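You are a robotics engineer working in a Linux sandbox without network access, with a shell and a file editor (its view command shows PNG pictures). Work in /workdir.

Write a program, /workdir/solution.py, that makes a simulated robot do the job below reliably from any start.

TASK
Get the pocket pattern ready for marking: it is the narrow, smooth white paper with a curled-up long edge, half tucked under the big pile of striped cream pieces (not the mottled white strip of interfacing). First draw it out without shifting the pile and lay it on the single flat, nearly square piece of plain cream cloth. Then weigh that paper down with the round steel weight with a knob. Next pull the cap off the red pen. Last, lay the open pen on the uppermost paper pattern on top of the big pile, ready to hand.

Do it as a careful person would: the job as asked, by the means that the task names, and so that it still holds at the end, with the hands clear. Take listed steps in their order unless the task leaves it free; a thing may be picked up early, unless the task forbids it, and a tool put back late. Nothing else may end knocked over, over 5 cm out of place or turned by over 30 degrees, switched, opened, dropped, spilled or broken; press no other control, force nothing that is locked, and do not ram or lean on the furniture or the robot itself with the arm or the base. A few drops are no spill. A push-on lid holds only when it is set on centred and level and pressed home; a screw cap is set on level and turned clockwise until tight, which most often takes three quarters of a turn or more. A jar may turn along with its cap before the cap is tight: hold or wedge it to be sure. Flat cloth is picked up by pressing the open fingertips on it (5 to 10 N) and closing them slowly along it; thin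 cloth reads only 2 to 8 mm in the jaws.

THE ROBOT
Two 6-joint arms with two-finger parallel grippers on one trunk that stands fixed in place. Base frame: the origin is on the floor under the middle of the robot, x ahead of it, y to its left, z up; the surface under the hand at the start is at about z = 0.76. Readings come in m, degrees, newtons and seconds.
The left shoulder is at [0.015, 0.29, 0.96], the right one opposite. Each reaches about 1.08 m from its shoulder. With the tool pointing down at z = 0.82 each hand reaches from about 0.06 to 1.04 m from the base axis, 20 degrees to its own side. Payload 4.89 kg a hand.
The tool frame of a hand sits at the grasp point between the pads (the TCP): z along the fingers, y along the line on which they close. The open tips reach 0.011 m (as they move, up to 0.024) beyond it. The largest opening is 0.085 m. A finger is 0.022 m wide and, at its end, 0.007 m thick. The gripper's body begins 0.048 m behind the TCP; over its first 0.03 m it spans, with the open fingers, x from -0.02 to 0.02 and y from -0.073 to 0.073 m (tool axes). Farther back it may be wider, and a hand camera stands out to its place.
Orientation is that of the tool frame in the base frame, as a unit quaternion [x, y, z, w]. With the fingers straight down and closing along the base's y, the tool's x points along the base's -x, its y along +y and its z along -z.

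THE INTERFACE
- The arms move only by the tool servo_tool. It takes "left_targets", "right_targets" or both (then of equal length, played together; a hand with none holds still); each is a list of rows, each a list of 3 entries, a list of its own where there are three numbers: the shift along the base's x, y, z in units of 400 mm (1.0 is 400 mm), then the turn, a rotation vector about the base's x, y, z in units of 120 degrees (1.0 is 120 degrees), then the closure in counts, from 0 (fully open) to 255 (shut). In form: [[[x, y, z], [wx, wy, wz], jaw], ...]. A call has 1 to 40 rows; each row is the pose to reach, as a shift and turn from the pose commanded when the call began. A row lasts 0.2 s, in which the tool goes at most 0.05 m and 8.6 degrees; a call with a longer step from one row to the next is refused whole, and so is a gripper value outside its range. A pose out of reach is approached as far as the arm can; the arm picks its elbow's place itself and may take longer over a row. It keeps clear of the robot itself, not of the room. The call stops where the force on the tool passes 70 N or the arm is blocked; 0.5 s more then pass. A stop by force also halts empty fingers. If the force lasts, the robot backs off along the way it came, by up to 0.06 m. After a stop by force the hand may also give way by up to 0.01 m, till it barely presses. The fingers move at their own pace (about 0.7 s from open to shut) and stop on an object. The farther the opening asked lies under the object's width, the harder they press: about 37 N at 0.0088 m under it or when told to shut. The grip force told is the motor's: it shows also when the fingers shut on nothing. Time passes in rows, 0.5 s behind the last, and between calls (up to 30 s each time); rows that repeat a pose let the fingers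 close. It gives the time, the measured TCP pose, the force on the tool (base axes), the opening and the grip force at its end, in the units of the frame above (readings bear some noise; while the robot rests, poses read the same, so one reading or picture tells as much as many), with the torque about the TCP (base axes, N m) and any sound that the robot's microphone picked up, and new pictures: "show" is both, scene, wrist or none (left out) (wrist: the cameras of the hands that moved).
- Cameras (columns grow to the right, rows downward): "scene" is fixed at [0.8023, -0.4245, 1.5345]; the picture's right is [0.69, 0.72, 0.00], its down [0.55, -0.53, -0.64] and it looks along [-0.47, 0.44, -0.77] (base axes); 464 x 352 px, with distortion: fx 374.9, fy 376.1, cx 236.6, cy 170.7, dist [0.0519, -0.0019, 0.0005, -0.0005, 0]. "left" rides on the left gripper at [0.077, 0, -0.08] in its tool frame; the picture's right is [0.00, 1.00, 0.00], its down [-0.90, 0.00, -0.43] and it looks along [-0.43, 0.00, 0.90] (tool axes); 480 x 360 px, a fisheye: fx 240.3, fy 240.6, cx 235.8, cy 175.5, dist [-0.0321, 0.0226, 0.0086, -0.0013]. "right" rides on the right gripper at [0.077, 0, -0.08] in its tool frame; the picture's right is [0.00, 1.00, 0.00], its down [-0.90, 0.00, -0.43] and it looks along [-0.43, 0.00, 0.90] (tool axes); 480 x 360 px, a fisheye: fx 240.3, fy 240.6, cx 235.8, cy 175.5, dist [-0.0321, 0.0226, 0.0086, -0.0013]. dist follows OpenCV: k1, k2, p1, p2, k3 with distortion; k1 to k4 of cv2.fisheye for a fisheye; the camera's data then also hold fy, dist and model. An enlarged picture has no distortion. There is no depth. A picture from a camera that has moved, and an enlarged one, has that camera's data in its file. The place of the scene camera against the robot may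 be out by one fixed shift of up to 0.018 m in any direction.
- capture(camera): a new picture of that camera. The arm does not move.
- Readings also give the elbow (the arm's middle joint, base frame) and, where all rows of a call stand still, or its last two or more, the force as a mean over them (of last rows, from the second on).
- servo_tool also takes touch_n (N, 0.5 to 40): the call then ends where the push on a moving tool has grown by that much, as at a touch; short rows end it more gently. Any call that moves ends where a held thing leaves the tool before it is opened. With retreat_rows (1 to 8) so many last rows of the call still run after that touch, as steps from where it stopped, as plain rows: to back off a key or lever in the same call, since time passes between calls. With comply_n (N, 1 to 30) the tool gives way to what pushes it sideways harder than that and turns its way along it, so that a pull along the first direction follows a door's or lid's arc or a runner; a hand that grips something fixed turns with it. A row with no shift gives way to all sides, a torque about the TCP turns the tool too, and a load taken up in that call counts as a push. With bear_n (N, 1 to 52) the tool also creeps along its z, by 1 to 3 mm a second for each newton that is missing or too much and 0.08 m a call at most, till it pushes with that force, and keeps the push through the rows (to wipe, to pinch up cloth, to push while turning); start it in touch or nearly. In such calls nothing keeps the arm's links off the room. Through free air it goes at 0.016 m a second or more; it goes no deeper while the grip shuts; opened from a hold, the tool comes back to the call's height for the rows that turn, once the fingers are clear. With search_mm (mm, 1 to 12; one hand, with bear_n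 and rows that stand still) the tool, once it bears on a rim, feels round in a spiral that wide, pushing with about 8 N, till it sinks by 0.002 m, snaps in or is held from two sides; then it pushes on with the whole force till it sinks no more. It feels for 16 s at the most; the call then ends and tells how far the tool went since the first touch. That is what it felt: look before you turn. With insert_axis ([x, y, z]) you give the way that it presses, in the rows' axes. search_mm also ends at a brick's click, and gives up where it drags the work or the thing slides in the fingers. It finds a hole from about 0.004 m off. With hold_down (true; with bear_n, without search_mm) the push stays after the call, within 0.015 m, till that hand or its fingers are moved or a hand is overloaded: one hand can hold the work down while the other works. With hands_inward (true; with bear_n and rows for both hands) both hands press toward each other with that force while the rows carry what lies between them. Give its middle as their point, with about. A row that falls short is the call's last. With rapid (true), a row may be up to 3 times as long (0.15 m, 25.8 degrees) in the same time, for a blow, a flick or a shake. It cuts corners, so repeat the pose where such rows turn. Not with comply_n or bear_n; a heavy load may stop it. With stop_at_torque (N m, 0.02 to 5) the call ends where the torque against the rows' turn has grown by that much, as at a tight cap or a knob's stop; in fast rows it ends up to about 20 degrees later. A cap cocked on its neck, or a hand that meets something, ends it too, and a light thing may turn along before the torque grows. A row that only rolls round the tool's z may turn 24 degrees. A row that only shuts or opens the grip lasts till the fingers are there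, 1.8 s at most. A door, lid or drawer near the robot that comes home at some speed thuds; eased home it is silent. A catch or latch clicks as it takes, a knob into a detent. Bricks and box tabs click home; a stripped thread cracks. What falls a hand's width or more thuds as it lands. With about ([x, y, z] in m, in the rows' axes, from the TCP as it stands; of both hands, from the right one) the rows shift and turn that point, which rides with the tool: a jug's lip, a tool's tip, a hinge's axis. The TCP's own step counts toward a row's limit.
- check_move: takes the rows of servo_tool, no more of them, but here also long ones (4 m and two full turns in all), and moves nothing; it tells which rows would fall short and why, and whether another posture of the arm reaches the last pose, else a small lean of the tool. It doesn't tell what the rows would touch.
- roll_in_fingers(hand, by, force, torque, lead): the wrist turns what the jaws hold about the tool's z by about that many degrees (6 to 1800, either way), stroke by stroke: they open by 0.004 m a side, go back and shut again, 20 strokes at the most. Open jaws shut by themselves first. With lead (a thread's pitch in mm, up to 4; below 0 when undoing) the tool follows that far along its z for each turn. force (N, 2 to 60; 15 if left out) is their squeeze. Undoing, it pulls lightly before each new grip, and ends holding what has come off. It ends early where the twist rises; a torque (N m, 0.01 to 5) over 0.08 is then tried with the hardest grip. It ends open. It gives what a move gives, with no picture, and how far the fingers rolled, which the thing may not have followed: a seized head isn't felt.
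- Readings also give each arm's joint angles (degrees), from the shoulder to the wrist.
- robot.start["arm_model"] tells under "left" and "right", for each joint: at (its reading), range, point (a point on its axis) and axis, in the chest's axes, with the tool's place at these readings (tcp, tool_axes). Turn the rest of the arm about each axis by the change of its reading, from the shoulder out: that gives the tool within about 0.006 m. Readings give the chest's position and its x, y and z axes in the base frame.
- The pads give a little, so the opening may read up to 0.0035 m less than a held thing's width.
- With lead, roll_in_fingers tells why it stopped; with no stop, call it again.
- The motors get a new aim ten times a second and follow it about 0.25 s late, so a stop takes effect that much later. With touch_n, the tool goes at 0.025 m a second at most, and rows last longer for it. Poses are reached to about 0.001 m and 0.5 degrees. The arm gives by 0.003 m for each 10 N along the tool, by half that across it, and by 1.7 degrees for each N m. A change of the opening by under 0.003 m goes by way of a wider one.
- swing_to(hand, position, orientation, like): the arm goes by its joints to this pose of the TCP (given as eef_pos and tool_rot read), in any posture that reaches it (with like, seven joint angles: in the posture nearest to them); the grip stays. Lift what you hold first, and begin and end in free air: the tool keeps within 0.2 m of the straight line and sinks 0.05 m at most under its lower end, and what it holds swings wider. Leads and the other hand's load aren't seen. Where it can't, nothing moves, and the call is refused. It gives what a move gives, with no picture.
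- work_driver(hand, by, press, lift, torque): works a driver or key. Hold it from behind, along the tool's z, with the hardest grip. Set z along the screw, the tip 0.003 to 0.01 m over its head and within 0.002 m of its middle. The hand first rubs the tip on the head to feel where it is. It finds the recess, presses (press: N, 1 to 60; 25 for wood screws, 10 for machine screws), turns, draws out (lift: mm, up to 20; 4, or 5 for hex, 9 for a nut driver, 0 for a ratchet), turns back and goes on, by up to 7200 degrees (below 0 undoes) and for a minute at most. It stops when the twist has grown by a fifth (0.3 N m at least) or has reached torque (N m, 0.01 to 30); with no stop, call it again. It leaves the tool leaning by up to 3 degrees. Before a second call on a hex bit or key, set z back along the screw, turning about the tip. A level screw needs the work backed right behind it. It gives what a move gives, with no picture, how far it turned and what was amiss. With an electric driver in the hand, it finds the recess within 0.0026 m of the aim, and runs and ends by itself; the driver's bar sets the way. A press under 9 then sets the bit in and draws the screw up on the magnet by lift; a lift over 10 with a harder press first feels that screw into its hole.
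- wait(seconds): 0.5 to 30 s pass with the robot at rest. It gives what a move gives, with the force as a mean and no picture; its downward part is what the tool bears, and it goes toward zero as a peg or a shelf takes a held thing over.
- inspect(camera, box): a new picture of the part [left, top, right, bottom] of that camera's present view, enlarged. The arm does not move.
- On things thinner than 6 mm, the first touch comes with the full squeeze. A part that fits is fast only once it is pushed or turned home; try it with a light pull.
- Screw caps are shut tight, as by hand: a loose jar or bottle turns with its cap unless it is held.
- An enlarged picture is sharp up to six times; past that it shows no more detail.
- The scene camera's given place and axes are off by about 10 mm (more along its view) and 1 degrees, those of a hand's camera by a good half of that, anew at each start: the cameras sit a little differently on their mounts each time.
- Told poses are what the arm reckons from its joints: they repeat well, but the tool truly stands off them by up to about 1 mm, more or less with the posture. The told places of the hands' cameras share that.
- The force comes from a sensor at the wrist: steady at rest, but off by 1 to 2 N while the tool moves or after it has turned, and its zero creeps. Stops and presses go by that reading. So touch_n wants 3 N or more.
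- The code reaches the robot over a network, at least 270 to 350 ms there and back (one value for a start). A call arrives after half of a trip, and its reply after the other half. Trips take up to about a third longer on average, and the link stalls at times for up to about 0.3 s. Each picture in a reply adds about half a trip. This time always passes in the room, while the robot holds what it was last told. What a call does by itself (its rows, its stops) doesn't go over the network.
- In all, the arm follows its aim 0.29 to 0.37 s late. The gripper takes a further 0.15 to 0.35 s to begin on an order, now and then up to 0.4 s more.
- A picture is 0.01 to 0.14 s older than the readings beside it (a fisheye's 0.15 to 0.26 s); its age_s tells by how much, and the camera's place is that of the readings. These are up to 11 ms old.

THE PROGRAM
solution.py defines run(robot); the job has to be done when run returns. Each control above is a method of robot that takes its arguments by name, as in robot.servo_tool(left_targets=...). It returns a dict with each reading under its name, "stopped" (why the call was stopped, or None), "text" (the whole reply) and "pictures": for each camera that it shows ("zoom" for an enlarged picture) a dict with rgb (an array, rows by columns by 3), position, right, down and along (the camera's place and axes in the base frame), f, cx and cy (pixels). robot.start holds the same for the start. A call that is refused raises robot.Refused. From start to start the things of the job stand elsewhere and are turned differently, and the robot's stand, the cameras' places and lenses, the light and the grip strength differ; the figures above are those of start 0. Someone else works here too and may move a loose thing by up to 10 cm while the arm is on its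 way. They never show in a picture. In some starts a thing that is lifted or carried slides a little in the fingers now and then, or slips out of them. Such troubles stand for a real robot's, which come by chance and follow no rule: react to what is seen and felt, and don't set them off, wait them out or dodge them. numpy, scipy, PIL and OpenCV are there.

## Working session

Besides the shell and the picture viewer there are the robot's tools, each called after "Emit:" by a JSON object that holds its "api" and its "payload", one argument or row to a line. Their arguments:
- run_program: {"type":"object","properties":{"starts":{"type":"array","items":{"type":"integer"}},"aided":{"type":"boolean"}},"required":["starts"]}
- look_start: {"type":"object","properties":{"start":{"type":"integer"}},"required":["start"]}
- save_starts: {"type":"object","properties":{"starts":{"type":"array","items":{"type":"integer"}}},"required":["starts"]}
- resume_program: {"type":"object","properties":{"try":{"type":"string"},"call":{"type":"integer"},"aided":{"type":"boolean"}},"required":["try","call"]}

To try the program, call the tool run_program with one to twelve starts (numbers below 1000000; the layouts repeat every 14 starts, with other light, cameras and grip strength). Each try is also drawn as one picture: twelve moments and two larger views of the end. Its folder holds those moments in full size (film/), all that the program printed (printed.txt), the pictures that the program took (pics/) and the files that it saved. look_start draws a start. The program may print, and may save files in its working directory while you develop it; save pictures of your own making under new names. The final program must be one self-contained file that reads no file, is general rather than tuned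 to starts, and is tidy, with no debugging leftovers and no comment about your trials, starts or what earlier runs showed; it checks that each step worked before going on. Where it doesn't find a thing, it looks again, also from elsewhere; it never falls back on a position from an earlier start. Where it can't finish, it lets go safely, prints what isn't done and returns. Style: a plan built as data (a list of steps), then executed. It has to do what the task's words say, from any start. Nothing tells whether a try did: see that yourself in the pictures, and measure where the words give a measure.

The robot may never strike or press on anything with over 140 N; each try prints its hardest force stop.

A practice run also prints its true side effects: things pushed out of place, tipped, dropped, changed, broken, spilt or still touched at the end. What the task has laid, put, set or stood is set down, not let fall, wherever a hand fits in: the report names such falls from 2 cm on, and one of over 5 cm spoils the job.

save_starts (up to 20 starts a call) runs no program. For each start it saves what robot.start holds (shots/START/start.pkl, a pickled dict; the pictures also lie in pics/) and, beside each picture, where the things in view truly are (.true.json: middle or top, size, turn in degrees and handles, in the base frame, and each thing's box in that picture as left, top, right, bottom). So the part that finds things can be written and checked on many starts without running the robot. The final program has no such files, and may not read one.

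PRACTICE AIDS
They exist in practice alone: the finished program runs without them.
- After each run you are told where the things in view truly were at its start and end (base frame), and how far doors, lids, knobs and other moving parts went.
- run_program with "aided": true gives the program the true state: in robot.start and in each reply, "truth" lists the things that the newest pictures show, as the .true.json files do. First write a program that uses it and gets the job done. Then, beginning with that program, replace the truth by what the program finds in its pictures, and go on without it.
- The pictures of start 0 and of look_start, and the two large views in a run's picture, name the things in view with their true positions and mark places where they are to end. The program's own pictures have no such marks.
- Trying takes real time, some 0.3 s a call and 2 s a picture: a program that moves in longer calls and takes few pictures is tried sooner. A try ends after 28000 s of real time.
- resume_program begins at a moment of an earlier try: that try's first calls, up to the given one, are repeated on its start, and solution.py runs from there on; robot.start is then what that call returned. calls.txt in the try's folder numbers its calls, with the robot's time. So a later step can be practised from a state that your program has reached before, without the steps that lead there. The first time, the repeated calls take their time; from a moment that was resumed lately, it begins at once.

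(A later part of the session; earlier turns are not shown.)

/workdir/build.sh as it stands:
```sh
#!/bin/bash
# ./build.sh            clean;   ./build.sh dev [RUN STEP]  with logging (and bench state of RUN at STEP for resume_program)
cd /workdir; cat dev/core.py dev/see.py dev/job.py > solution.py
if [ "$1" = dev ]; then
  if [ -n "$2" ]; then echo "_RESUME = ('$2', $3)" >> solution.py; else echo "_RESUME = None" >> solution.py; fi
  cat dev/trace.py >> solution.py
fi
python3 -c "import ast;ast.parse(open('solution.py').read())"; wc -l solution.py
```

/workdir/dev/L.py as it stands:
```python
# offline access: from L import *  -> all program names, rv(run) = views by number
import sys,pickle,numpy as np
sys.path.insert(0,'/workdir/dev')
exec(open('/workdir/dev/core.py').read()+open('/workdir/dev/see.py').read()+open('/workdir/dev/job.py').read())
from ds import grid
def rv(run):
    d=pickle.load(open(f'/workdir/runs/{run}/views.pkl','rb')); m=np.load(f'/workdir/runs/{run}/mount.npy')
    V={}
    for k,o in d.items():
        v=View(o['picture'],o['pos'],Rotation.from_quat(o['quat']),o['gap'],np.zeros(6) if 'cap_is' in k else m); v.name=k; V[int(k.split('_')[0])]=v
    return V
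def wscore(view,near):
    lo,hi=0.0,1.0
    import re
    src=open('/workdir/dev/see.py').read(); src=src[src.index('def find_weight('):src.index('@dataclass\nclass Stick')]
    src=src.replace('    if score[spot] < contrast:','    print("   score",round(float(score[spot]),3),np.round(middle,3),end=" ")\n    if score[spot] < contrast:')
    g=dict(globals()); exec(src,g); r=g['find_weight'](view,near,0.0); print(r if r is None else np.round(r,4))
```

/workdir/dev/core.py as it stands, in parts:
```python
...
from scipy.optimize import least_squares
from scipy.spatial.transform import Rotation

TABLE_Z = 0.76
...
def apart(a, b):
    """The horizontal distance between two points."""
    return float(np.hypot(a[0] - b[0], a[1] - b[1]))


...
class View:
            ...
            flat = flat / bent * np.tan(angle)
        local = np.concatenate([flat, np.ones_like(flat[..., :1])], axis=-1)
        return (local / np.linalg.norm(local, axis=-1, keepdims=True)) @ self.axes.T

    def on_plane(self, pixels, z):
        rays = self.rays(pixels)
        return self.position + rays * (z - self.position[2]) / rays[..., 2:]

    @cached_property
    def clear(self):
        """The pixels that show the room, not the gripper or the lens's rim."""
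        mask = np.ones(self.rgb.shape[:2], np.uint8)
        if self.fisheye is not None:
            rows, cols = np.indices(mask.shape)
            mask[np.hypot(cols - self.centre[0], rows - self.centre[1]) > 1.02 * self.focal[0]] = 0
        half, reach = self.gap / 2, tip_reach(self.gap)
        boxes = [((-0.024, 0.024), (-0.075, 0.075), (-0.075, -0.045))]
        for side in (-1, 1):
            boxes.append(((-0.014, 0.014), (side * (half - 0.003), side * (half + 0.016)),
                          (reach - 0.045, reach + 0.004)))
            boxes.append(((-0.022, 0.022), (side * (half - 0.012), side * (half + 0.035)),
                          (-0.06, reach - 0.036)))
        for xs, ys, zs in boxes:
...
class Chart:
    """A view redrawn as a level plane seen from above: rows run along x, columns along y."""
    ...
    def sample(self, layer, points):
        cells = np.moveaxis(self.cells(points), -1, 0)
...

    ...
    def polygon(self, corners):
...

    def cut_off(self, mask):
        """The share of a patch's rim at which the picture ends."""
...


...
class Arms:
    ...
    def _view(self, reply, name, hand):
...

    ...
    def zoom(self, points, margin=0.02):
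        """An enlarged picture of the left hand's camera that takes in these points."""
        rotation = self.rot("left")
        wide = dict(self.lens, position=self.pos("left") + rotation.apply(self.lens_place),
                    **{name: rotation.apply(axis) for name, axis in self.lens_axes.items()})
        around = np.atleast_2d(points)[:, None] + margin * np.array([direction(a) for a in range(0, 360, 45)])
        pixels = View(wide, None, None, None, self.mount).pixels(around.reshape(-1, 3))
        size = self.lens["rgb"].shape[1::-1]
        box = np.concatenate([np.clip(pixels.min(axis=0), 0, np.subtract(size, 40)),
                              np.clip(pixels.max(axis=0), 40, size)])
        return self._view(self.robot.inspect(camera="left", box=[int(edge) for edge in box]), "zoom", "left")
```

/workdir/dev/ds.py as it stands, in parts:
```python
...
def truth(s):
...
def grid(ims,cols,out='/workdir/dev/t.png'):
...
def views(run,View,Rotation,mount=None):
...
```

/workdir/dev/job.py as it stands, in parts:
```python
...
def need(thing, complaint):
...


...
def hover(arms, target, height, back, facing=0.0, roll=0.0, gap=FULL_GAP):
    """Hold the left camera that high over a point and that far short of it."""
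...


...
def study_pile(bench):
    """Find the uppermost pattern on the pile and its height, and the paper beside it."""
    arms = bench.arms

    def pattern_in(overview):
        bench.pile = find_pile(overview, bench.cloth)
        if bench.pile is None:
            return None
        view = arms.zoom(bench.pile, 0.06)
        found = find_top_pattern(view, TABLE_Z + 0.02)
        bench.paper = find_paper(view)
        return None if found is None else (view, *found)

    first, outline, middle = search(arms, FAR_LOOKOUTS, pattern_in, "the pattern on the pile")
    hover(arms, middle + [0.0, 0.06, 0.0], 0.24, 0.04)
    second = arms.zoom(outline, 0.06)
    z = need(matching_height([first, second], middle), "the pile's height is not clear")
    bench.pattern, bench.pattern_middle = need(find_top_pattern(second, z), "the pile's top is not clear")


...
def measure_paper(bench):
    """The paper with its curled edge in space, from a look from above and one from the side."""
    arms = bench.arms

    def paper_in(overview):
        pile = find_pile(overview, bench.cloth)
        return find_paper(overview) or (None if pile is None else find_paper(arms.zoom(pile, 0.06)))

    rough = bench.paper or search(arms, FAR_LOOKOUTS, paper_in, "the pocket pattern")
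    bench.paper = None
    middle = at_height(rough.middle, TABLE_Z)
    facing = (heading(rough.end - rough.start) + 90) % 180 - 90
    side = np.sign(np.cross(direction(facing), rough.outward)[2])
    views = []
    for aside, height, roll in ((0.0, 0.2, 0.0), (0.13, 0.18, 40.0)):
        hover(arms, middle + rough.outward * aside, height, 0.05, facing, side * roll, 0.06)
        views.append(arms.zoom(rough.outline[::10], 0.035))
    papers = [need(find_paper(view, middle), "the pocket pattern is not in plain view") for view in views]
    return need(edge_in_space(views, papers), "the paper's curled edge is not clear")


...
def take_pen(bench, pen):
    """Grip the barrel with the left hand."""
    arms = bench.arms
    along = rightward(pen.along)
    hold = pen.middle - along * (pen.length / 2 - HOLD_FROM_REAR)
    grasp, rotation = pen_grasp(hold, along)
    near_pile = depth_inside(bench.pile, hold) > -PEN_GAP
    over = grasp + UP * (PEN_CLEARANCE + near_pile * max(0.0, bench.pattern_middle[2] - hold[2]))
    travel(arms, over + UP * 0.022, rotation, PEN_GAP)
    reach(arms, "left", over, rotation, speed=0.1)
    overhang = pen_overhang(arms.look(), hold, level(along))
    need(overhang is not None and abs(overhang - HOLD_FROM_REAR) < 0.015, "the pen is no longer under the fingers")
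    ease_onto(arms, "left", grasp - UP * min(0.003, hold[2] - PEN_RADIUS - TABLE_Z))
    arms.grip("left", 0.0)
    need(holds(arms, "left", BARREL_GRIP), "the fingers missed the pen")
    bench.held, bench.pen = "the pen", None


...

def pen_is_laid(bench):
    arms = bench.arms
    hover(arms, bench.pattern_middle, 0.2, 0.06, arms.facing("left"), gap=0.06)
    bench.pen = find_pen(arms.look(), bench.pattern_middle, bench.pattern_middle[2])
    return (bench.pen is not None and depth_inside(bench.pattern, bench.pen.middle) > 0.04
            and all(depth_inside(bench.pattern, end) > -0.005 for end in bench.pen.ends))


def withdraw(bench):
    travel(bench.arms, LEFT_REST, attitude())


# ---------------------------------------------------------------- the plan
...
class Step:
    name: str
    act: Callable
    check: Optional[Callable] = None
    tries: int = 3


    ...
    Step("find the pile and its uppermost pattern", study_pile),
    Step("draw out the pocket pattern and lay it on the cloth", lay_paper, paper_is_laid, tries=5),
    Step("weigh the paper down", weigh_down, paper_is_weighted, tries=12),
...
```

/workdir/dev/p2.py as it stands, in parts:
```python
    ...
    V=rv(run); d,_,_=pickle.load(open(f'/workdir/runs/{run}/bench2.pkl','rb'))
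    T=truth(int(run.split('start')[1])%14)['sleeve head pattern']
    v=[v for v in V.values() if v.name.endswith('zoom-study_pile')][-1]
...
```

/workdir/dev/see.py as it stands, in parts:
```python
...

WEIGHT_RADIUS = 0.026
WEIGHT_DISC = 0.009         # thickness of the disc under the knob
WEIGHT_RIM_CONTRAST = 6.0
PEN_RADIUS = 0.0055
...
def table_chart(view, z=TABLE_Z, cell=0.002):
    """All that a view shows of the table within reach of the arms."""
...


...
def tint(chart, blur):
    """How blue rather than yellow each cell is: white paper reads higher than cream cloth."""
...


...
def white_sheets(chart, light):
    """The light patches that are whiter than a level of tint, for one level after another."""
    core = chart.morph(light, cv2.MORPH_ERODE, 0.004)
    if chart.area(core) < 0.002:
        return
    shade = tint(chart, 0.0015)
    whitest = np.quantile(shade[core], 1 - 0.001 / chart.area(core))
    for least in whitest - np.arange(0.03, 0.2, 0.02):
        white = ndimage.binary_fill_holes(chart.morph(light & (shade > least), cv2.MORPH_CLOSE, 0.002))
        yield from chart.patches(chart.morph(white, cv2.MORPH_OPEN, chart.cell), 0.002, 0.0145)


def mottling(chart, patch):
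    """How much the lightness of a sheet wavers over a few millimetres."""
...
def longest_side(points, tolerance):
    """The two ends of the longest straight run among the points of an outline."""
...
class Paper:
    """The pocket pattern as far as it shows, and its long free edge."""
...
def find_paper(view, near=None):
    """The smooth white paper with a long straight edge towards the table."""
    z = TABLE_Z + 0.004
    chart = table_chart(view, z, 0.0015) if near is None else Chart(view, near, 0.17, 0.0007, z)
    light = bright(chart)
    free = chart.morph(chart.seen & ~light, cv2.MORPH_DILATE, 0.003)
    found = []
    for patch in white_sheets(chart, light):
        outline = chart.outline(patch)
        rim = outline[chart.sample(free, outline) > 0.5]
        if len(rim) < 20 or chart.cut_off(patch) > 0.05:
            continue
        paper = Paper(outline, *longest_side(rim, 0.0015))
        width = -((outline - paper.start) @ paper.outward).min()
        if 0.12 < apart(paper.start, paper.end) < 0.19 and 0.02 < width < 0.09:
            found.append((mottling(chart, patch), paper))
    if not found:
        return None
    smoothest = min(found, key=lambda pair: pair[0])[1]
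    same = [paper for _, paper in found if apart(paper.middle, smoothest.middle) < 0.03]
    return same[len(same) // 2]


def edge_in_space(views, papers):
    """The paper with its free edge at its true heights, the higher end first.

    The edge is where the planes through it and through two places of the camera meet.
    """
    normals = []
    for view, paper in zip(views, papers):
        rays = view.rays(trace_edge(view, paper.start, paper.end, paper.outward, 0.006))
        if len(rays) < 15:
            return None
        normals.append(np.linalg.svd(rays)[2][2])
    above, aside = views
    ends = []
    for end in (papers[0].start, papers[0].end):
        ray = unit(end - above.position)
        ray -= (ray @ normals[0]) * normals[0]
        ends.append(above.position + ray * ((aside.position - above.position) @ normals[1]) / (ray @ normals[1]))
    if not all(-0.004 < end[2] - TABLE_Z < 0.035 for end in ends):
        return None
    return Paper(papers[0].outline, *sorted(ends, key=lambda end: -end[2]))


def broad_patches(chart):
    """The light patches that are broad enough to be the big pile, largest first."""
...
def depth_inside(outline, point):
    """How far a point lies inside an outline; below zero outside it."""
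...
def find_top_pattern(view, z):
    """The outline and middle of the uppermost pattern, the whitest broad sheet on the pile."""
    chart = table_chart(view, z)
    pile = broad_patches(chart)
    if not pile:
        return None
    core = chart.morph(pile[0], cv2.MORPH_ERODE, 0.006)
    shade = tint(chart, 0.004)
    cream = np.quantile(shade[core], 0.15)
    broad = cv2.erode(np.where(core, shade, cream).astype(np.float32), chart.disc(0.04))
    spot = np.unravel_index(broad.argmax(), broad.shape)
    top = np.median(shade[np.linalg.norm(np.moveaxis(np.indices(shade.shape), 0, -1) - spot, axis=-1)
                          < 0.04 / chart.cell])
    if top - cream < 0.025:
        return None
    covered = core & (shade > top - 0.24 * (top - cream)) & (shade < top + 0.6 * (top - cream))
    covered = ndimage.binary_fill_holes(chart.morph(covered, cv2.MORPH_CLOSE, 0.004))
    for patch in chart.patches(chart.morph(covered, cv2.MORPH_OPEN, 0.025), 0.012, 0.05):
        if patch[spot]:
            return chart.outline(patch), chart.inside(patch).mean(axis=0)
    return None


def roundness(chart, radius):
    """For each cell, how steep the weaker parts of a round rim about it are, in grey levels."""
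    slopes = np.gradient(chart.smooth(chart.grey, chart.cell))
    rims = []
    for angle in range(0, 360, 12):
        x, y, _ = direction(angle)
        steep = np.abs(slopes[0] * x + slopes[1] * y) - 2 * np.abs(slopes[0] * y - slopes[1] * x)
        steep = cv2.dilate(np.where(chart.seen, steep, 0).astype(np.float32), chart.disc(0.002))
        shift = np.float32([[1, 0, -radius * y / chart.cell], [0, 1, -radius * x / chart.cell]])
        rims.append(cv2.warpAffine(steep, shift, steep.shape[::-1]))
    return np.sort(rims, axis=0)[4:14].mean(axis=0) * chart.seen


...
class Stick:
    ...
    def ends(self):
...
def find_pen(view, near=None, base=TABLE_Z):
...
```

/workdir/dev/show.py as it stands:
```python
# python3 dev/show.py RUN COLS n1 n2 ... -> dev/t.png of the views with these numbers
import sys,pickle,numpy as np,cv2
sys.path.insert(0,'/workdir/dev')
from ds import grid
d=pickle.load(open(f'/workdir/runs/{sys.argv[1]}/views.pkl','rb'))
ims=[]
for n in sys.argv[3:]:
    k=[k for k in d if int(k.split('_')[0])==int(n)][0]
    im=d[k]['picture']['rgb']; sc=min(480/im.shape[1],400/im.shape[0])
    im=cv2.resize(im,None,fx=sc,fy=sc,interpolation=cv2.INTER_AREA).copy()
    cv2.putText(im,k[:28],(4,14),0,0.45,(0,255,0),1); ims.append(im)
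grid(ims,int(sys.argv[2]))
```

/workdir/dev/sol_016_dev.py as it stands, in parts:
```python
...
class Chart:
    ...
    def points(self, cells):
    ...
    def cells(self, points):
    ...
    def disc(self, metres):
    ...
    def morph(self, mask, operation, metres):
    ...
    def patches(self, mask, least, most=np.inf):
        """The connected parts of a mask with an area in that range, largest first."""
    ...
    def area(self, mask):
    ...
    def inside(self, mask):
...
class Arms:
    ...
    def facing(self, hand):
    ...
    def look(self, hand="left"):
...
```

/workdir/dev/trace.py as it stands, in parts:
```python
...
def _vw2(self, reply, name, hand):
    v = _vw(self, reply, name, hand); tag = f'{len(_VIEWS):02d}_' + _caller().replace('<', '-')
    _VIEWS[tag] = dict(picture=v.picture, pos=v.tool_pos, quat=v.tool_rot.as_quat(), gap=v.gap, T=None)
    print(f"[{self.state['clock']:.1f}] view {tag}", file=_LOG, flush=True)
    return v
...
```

View /workdir/dev/t.png

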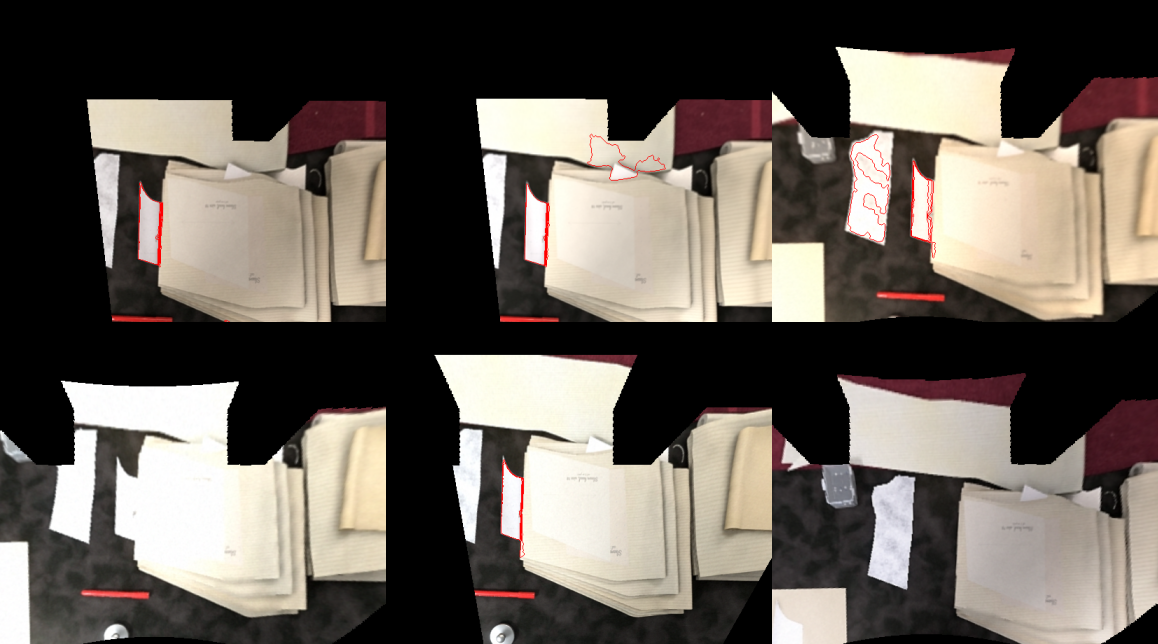

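```bash
cd /workdir && python3 - <<'E'
s=open('dev/see.py').read()
a=s.index('    found = []\n    for patch in white_sheets');b=s.index('def edge_in_space(')
s=s[:a]+'''    found = []
    for patch in white_sheets(chart, light):
        outline = chart.outline(patch)
        rim = outline[chart.sample(free, outline) > 0.5]
        if len(rim) < 20 or chart.cut_off(patch) > 0.05 or mottling(chart, patch) > PAPER_MOTTLING:
            continue
        paper = Paper(outline, *longest_side(rim, 0.0015))
        width = -((outline - paper.start) @ paper.outward).min()
        unbroken = cdist(np.linspace(paper.start, paper.end), rim).min(axis=1).max() < 0.006
        if unbroken and 0.12 < apart(paper.start, paper.end) < 0.19 and 0.02 < width < 0.09:
            found.append(paper)
    groups = [[other for other in found if apart(other.middle, paper.middle) < 0.03] for paper in found]
    steadiest = max(groups, key=len, default=[None])
    return steadiest[len(steadiest) // 2]


'''+s[b:]
s=s.replace("0.002, 0.0145)","0.003, 0.0145)")
s=s.replace("WEIGHT_RADIUS = 0.026\n","PAPER_MOTTLING = 0.012      # the most by which smooth paper wavers in lightness\nWEIGHT_RADIUS = 0.026\n")
open('dev/see.py','w').write(s)
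s=open('dev/core.py').read()
s=s.replace("from scipy.spatial.transform","from scipy.spatial.distance import cdist\nfrom scipy.spatial.transform")
open('dev/core.py','w').write(s)
E
cd dev && python3 q1.py | cut -c1-150 | tr '\n' '|' ; cat > q3.py <<'E'
from L import *
from ds import truth
from q1 import runs
M=[];S=[]
for run in runs:
    T=truth(int(run.split('start')[1])%14); row=[]
    for k,v in rv(run).items():
        if 'weigh' in v.name or 'paper_is' in v.name: break
        if 'study_pile' in v.name or 'measure' in v.name:
            near='zoom-measure' in v.name
            c=Chart(v,T['pocket pattern']['centre'],0.25,0.0007 if near else 0.0015,TABLE_Z+.004)
            q=np.array(T['pocket pattern']['own_corners']); 
            pp=c.polygon(np.array([q[2],q[1],q[1]+[-.04,-.04,0],q[2]+[0,-.04,0]]))&c.seen
            st=c.polygon(np.array(truth(0)['interfacing strip']['own_corners'])+np.array(T['pocket pattern']['centre'])-[.599,-.153,.761])&c.seen
            M.append(mottling(c,pp)); S.append(mottling(c,st))
print('paper',np.round(np.quantile([m for m in M if m<1],[0,.5,.9,.99,1]),4),'strip',np.round(np.quantile([m for m in S if m<1],[0,.1,.5,.9,1]),4))
E
python3 q3.py
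```

```text
0097 E[1,1,1]-12/162 9:None 10:None 11:None 12:None 13:None 14:None 15:511 16:None 17:None 18:None 19:None 20:None 21:None 22:None 23:None 24:None 25:|0127 E[1,1,1]-13/164|014200 E[0,1,0]-12/164|014201 E[0,1,0]-12/163|014202 E[1,1,0]-13/164|014204 E[0,0,0]-12/165|014206 E[0,0,1]-12/164|014208 E[-1,0,0]-12/165 10:None 11:None 12:None 13:None 14:None 15:None 16:None 17:None 18:None 19:None|014209 E[-1,1,0]-12/164|014212 E[1,0,1]-13/166|016206 E[0,0,1]-12/166|016212 E[1,0,2]-13/166|016213 E[0,0,1]-12/163|016215 E[-1,1,0]-13/164|016217 E[1,0,0]-12/165|016219 E[1,-1,0]-12/164|019220 E[0,2,0]-12/163|019221 E[0,1,0]-12/165|019222 E[-1,0,0]-12/163|019223 4:None 7:None E[1,0,0]-12/165|019224 E[-2,0,0]-12/164|019225 E[0,0,0]-12/164|019226 E[0,1,0]-12/164 E[-1,1,1]-12/165 E[-1,1,0]-12/164 E[-1,1,0]-12/166|019227 4:None E[0,0,1]-13/165 E[0,0,1]-13/163|paper [0.0016 0.0049 0.0275 0.0349 0.036 ] strip [0.001  0.0031 0.0079 0.0101 0.0349]
```

```bash
cd /workdir/dev && cat > q2.py <<'E'
from L import *
from ds import truth
from q1 import runs
import os
if os.path.exists('cand.py'): exec(open('cand.py').read())
ims=[]
for run in runs:
    T=truth(int(run.split('start')[1])%14)['sleeve head pattern']; out=[]
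    for k,v in rv(run).items():
        if 'study_pile' in v.name and 'zoom' in v.name:
            r=find_top_pattern(v,0.782)
            c=Chart(v,np.array(T['centre'])+[0,-.02,0],0.16,0.002,0.782); t=c.polygon(np.array(T['own_corners']))
            if r is None: out.append('None'); iou=0
            else:
                p=c.polygon(r[0]); iou=(p&t).sum()/(p|t).sum(); out.append('%.2f/%.0f'%(iou,1000*apart(r[1],T['centre'])))
            if iou<0.8:
                s=tint(c,0.003); im=np.dstack([np.clip(128+(s-np.median(s[t]))*1500,0,255).astype(np.uint8)*c.seen]*3).copy()
                if r is not None: cv2.polylines(im,[np.round(c.cells(r[0])[:,::-1]).astype(np.int32)],True,(255,0,0),1)
                a=np.hstack([np.clip(c.rgb,0,255).astype(np.uint8)[::-1,::-1],im[::-1,::-1]]).copy(); cv2.putText(a,f'{run}:{k}',(4,12),0,0.4,(255,0,0),1); ims.append(a)
    print(run[:3]+run[9:],' '.join(out),end=' | ')
if ims: grid(ims[:16],4)
E
rm -f cand.py; python3 q2.py; echo; cat > cand.py <<'E'
def find_top_pattern(view, z):
    """The outline and middle of the uppermost pattern, the whitest broad sheet on the pile.

    Shadows change the tint slowly, so the sheet is taken to end where its tint falls steeply.
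    """
    chart = table_chart(view, z)
    pile = broad_patches(chart)
    if not pile:
        return None
    core = chart.morph(pile[0], cv2.MORPH_ERODE, 0.006)
    shade = tint(chart, 0.004)
    cream = np.quantile(shade[core], 0.15)
    broad = cv2.erode(np.where(core, shade, cream).astype(np.float32), chart.disc(0.04))
    spot = np.unravel_index(broad.argmax(), broad.shape)
    contrast = broad[spot] - cream
    if contrast < 0.015:
        return None
    steep = np.hypot(*np.gradient(shade)) / chart.cell
    even = ndimage.binary_fill_holes(core & (steep < K * contrast))
    for patch in chart.patches(chart.morph(even, cv2.MORPH_OPEN, 0.025), 0.012, 0.05):
        if patch[spot]:
            patch = chart.morph(patch, cv2.MORPH_DILATE, 0.005)
            return chart.outline(patch), chart.inside(patch).mean(axis=0)
    return None
K=float(os.environ.get('K',14))
E
for K in 18 12; do K=$K python3 q2.py; echo; done
```

```text
0097 0.93/4 0.91/2 | 0127 0.94/3 0.91/2 | 014200 0.95/3 0.93/2 | 014201 0.95/4 0.93/2 | 014202 0.94/3 0.93/1 | 014204 0.94/3 0.94/1 | 014206 0.88/10 0.90/3 | 014208 0.91/2 0.92/1 | 014209 0.93/3 0.87/6 | 014212 0.92/4 0.89/1 | 016206 0.87/11 0.91/3 | 016212 0.92/4 0.89/1 | 016213 0.93/1 0.94/1 | 016215 0.94/2 0.92/1 | 016217 0.93/4 0.90/2 | 016219 0.94/3 0.93/2 | 019220 0.92/6 0.84/8 | 019221 0.94/3 0.93/1 | 019222 0.94/5 0.93/2 | 019223 0.90/2 None 0.90/2 0.73/14 | 019224 0.93/2 0.53/32 | 019225 0.94/0 0.85/8 | 019226 0.94/1 0.93/1 | 019227 None 0.91/1 | 
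0097 0.91/3 0.90/2 | 0127 0.91/3 0.90/2 | 014200 0.92/2 0.93/1 | 014201 0.93/4 0.91/2 | 014202 0.92/3 0.93/2 | 014204 0.92/4 0.92/3 | 014206 0.88/8 0.90/3 | 014208 0.92/5 0.91/4 | 014209 0.92/2 0.91/2 | 014212 0.91/5 0.90/4 | 016206 0.87/9 0.90/3 | 016212 0.90/5 0.90/4 | 016213 0.91/4 0.93/3 | 016215 0.83/17 0.91/1 | 016217 0.90/3 0.89/3 | 016219 0.92/4 0.92/3 | 019220 0.91/4 0.89/2 | 019221 0.93/3 0.93/2 | 019222 0.80/20 0.91/3 | 019223 0.91/3 None 0.91/3 0.91/3 | 019224 0.91/2 0.90/2 | 019225 0.92/1 0.92/1 | 019226 0.92/3 0.91/2 | 019227 0.76/25 0.90/3 | 
0097 0.88/2 0.87/2 | 0127 0.88/3 0.88/2 | 014200 0.89/2 0.90/1 | 014201 0.90/3 0.88/2 | 014202 0.88/2 0.90/2 | 014204 0.90/3 0.89/2 | 014206 0.86/7 0.87/3 | 014208 0.89/4 0.77/15 | 014209 0.89/1 0.89/2 | 014212 0.89/4 0.89/4 | 016206 0.85/8 0.88/3 | 016212 0.89/4 0.89/3 | 016213 0.88/3 0.90/3 | 016215 0.88/2 0.89/1 | 016217 0.87/3 0.87/3 | 016219 0.89/3 0.90/3 | 019220 0.88/3 0.86/2 | 019221 0.90/2 0.90/2 | 019222 0.89/4 0.89/2 | 019223 0.89/3 None 0.88/3 0.89/2 | 019224 0.88/2 0.88/3 | 019225 0.89/1 0.89/1 | 019226 0.89/3 0.79/9 | 019227 0.77/14 0.87/3 | 
```

```bash
cd /workdir/dev && sed -i 's/if iou<0.8:/if iou<0.86:/' q2.py && K=15 python3 q2.py | tr '|' '\n' | awk '{for(i=2;i<=NF;i++){split($i,a,"/"); if($i=="None"||a[1]<0.86) {print; break}}}'; python3 - <<'E'
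from L import *
for run,k in (('019_start223',6),('019_start227',5)):
    v=rv(run)[k]; c=table_chart(v,0.782); print([round(c.area(p),3) for p in broad_patches(c)], cv2.threshold(c.grey[c.seen].astype(np.uint8), 0, 255, cv2.THRESH_OTSU)[0], v.name)
E
```

```text
 019223 0.90/3 None 0.90/3 0.91/3 
[0.076] 136.0 06_zoom-study_pile
[0.109, 0.042] 130.0 05_zoom-pattern_in-search-study_pile
```

View /workdir/dev/t.png

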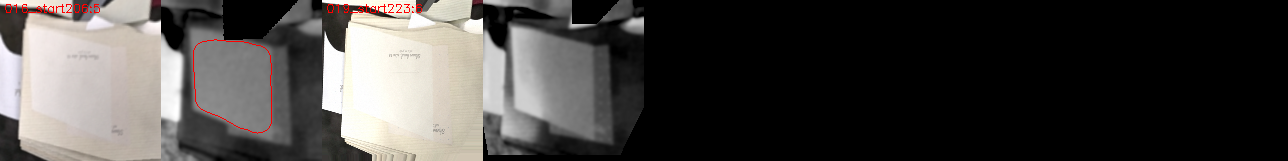

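```bash
cd /workdir && python3 - <<'E'
s=open('dev/see.py').read()
c=open('dev/cand.py').read()
c=c[:c.index('K=float')].replace('steep < K * contrast','steep < contrast / PATTERN_FADE')
a=s.index('def find_top_pattern(');b=s.index('def roundness(')
s=s[:a]+c+'\n\n'+s[b:]
s=s.replace("PAPER_MOTTLING = 0.012      # the most by which smooth paper wavers in lightness\n","PAPER_MOTTLING = 0.015      # the most by which smooth paper wavers in lightness\nPATTERN_FADE = 0.067        # a tint that would fade to cream in less than this marks an edge\n")
open('dev/see.py','w').write(s)
s=open('dev/job.py').read()
s=s.replace('''    bench.pattern, bench.pattern_middle = need(find_top_pattern(second, z), "the pile's top is not clear")
''','''    found = find_top_pattern(second, z) or find_top_pattern(first, z)
    bench.pattern, bench.pattern_middle = need(found, "the pile's top is not clear")
''')
a=s.index('def pen_is_laid(');b=s.index('def withdraw(')
s=s[:a]+'''def pen_is_laid(bench):
    """The pen must lie on the pattern's middle, or elsewhere on it with both ends."""
    arms = bench.arms
    hover(arms, bench.pattern_middle, 0.2, 0.06, arms.facing("left"), gap=0.06)
    pen = bench.pen = find_pen(arms.look(), bench.pattern_middle, bench.pattern_middle[2])
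    if pen is None:
        return False
    wholly_on = all(depth_inside(bench.pattern, end) > -0.005 for end in pen.ends)
    return apart(pen.middle, bench.pattern_middle) < 0.02 or wholly_on and depth_inside(bench.pattern, pen.middle) > 0.04


'''+s[b:]
s=s.replace("min(0.003, hold[2] - PEN_RADIUS - TABLE_Z)","min(0.002, hold[2] - PEN_RADIUS - TABLE_Z)")
s=s.replace("    tries: int = 3\n","    tries: int = 5\n").replace("lay_paper, paper_is_laid, tries=5)","lay_paper, paper_is_laid, tries=6)")
open('dev/job.py','w').write(s)
E
rm dev/cand.py
cd dev && python3 - <<'E'
from L import *
v=rv('019_start223')[6]; chart=table_chart(v,0.782); pile=broad_patches(chart)
core = chart.morph(pile[0], cv2.MORPH_ERODE, 0.006); shade = tint(chart, 0.004); cream = np.quantile(shade[core], 0.15)
broad = cv2.erode(np.where(core, shade, cream).astype(np.float32), chart.disc(0.04)); spot = np.unravel_index(broad.argmax(), broad.shape)
print(chart.points(spot), broad[spot]-cream, chart.rgb[spot])
from q1 import runs
out=[]
for run in runs:
  for k,v in rv(run).items():
    if 'study_pile' in v.name and 'zoom' in v.name:
        chart=table_chart(v,0.782); pile=broad_patches(chart); core = chart.morph(pile[0], cv2.MORPH_ERODE, 0.006); shade = tint(chart, 0.004); cream = np.quantile(shade[core], 0.15)
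        broad = cv2.erode(np.where(core, shade, cream).astype(np.float32), chart.disc(0.04)); spot = np.unravel_index(broad.argmax(), broad.shape)
        out.append((round(float(broad[spot]-cream),3),int(chart.grey[spot])))
print(sorted(out)[:10], sorted(o[1] for o in out)[:5], sorted(o[1] for o in out)[-8:])
E
```

```text
[ 0.614 -0.126  0.782] 0.073179916 [254.94531 254.95898 254.91406]
[(0.051, 158), (0.052, 153), (0.052, 206), (0.055, 138), (0.06, 230), (0.062, 176), (0.062, 179), (0.064, 180), (0.065, 182), (0.066, 181)] [138, 153, 158, 158, 162] [233, 233, 237, 243, 247, 250, 252, 254]
```

```bash
cd /workdir/dev && python3 - <<'E'
from L import *
for run in ('019_start223','019_start226','019_start227'):
  print(run,[(k,int(v.rgb.mean()),round(float((v.rgb.max(axis=2)>=254).mean()),2)) for k,v in rv(run).items() if 3<k<13])
E
python3 show.py 019_start223 4 5 6 8 9
```

```text
019_start223 [(4, 130, 0.23), (5, 118, 0.07), (6, 193, 0.23), (7, 128, 0.21), (8, 118, 0.08), (9, 172, 0.0), (10, 159, 0.0), (11, 134, 0.0), (12, 129, 0.03)]
019_start226 [(4, 124, 0.16), (5, 88, 0.08), (6, 189, 0.3), (7, 122, 0.09), (8, 161, 0.15), (9, 150, 0.01), (10, 119, 0.0), (11, 231, 0.89), (12, 120, 0.07)]
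019_start227 [(4, 127, 0.23), (5, 90, 0.11), (6, 160, 0.0), (7, 168, 0.35), (8, 149, 0.07), (9, 127, 0.33), (10, 214, 0.42), (11, 123, 0.2), (12, 156, 0.05)]
```

View /workdir/dev/t.png

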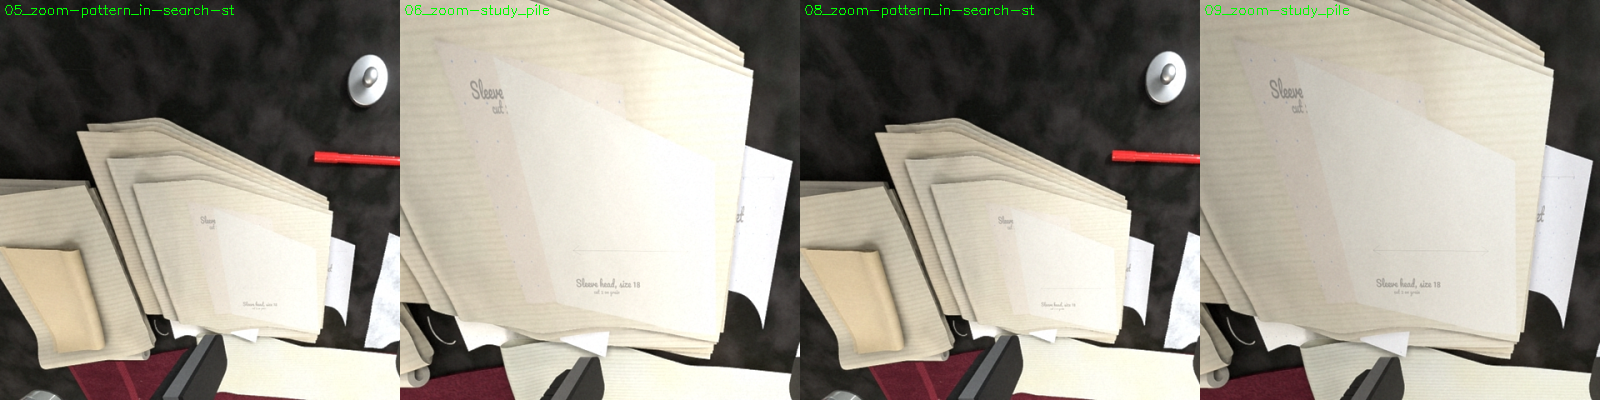

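```bash
cd /workdir && python3 - <<'E'
s=open('dev/core.py').read()
s=s.replace('''        """An enlarged picture of the left hand's camera that takes in these points."""''','''        """An enlarged picture of the left hand's camera that takes in these points, taken again if it glares."""''')
s=s.replace('''        return self._view(self.robot.inspect(camera="left", box=[int(edge) for edge in box]), "zoom", "left")
''','''        views = []
        for _ in range(3):
            views.append(self._view(self.robot.inspect(camera="left", box=box.astype(int).tolist()), "zoom", "left"))
            if views[-1].glare < 0.1:
                break
        return min(views, key=lambda view: view.glare)
''')
s=s.replace('''    @cached_property
    def clear(self):''','''    @cached_property
    def glare(self):
        """The share of the picture that is over-exposed."""
        return float((self.rgb.max(axis=2) >= 254).mean())

    @cached_property
    def clear(self):''')
open('dev/core.py','w').write(s)
t=open('dev/trace.py').read()
t=t.replace('''view {tag}"''','''view {tag} glare={v.glare:.2f} mean={v.rgb.mean():.0f}"''')
open('dev/trace.py','w').write(t)
E
./build.sh dev
```

```text
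1365 solution.py
```

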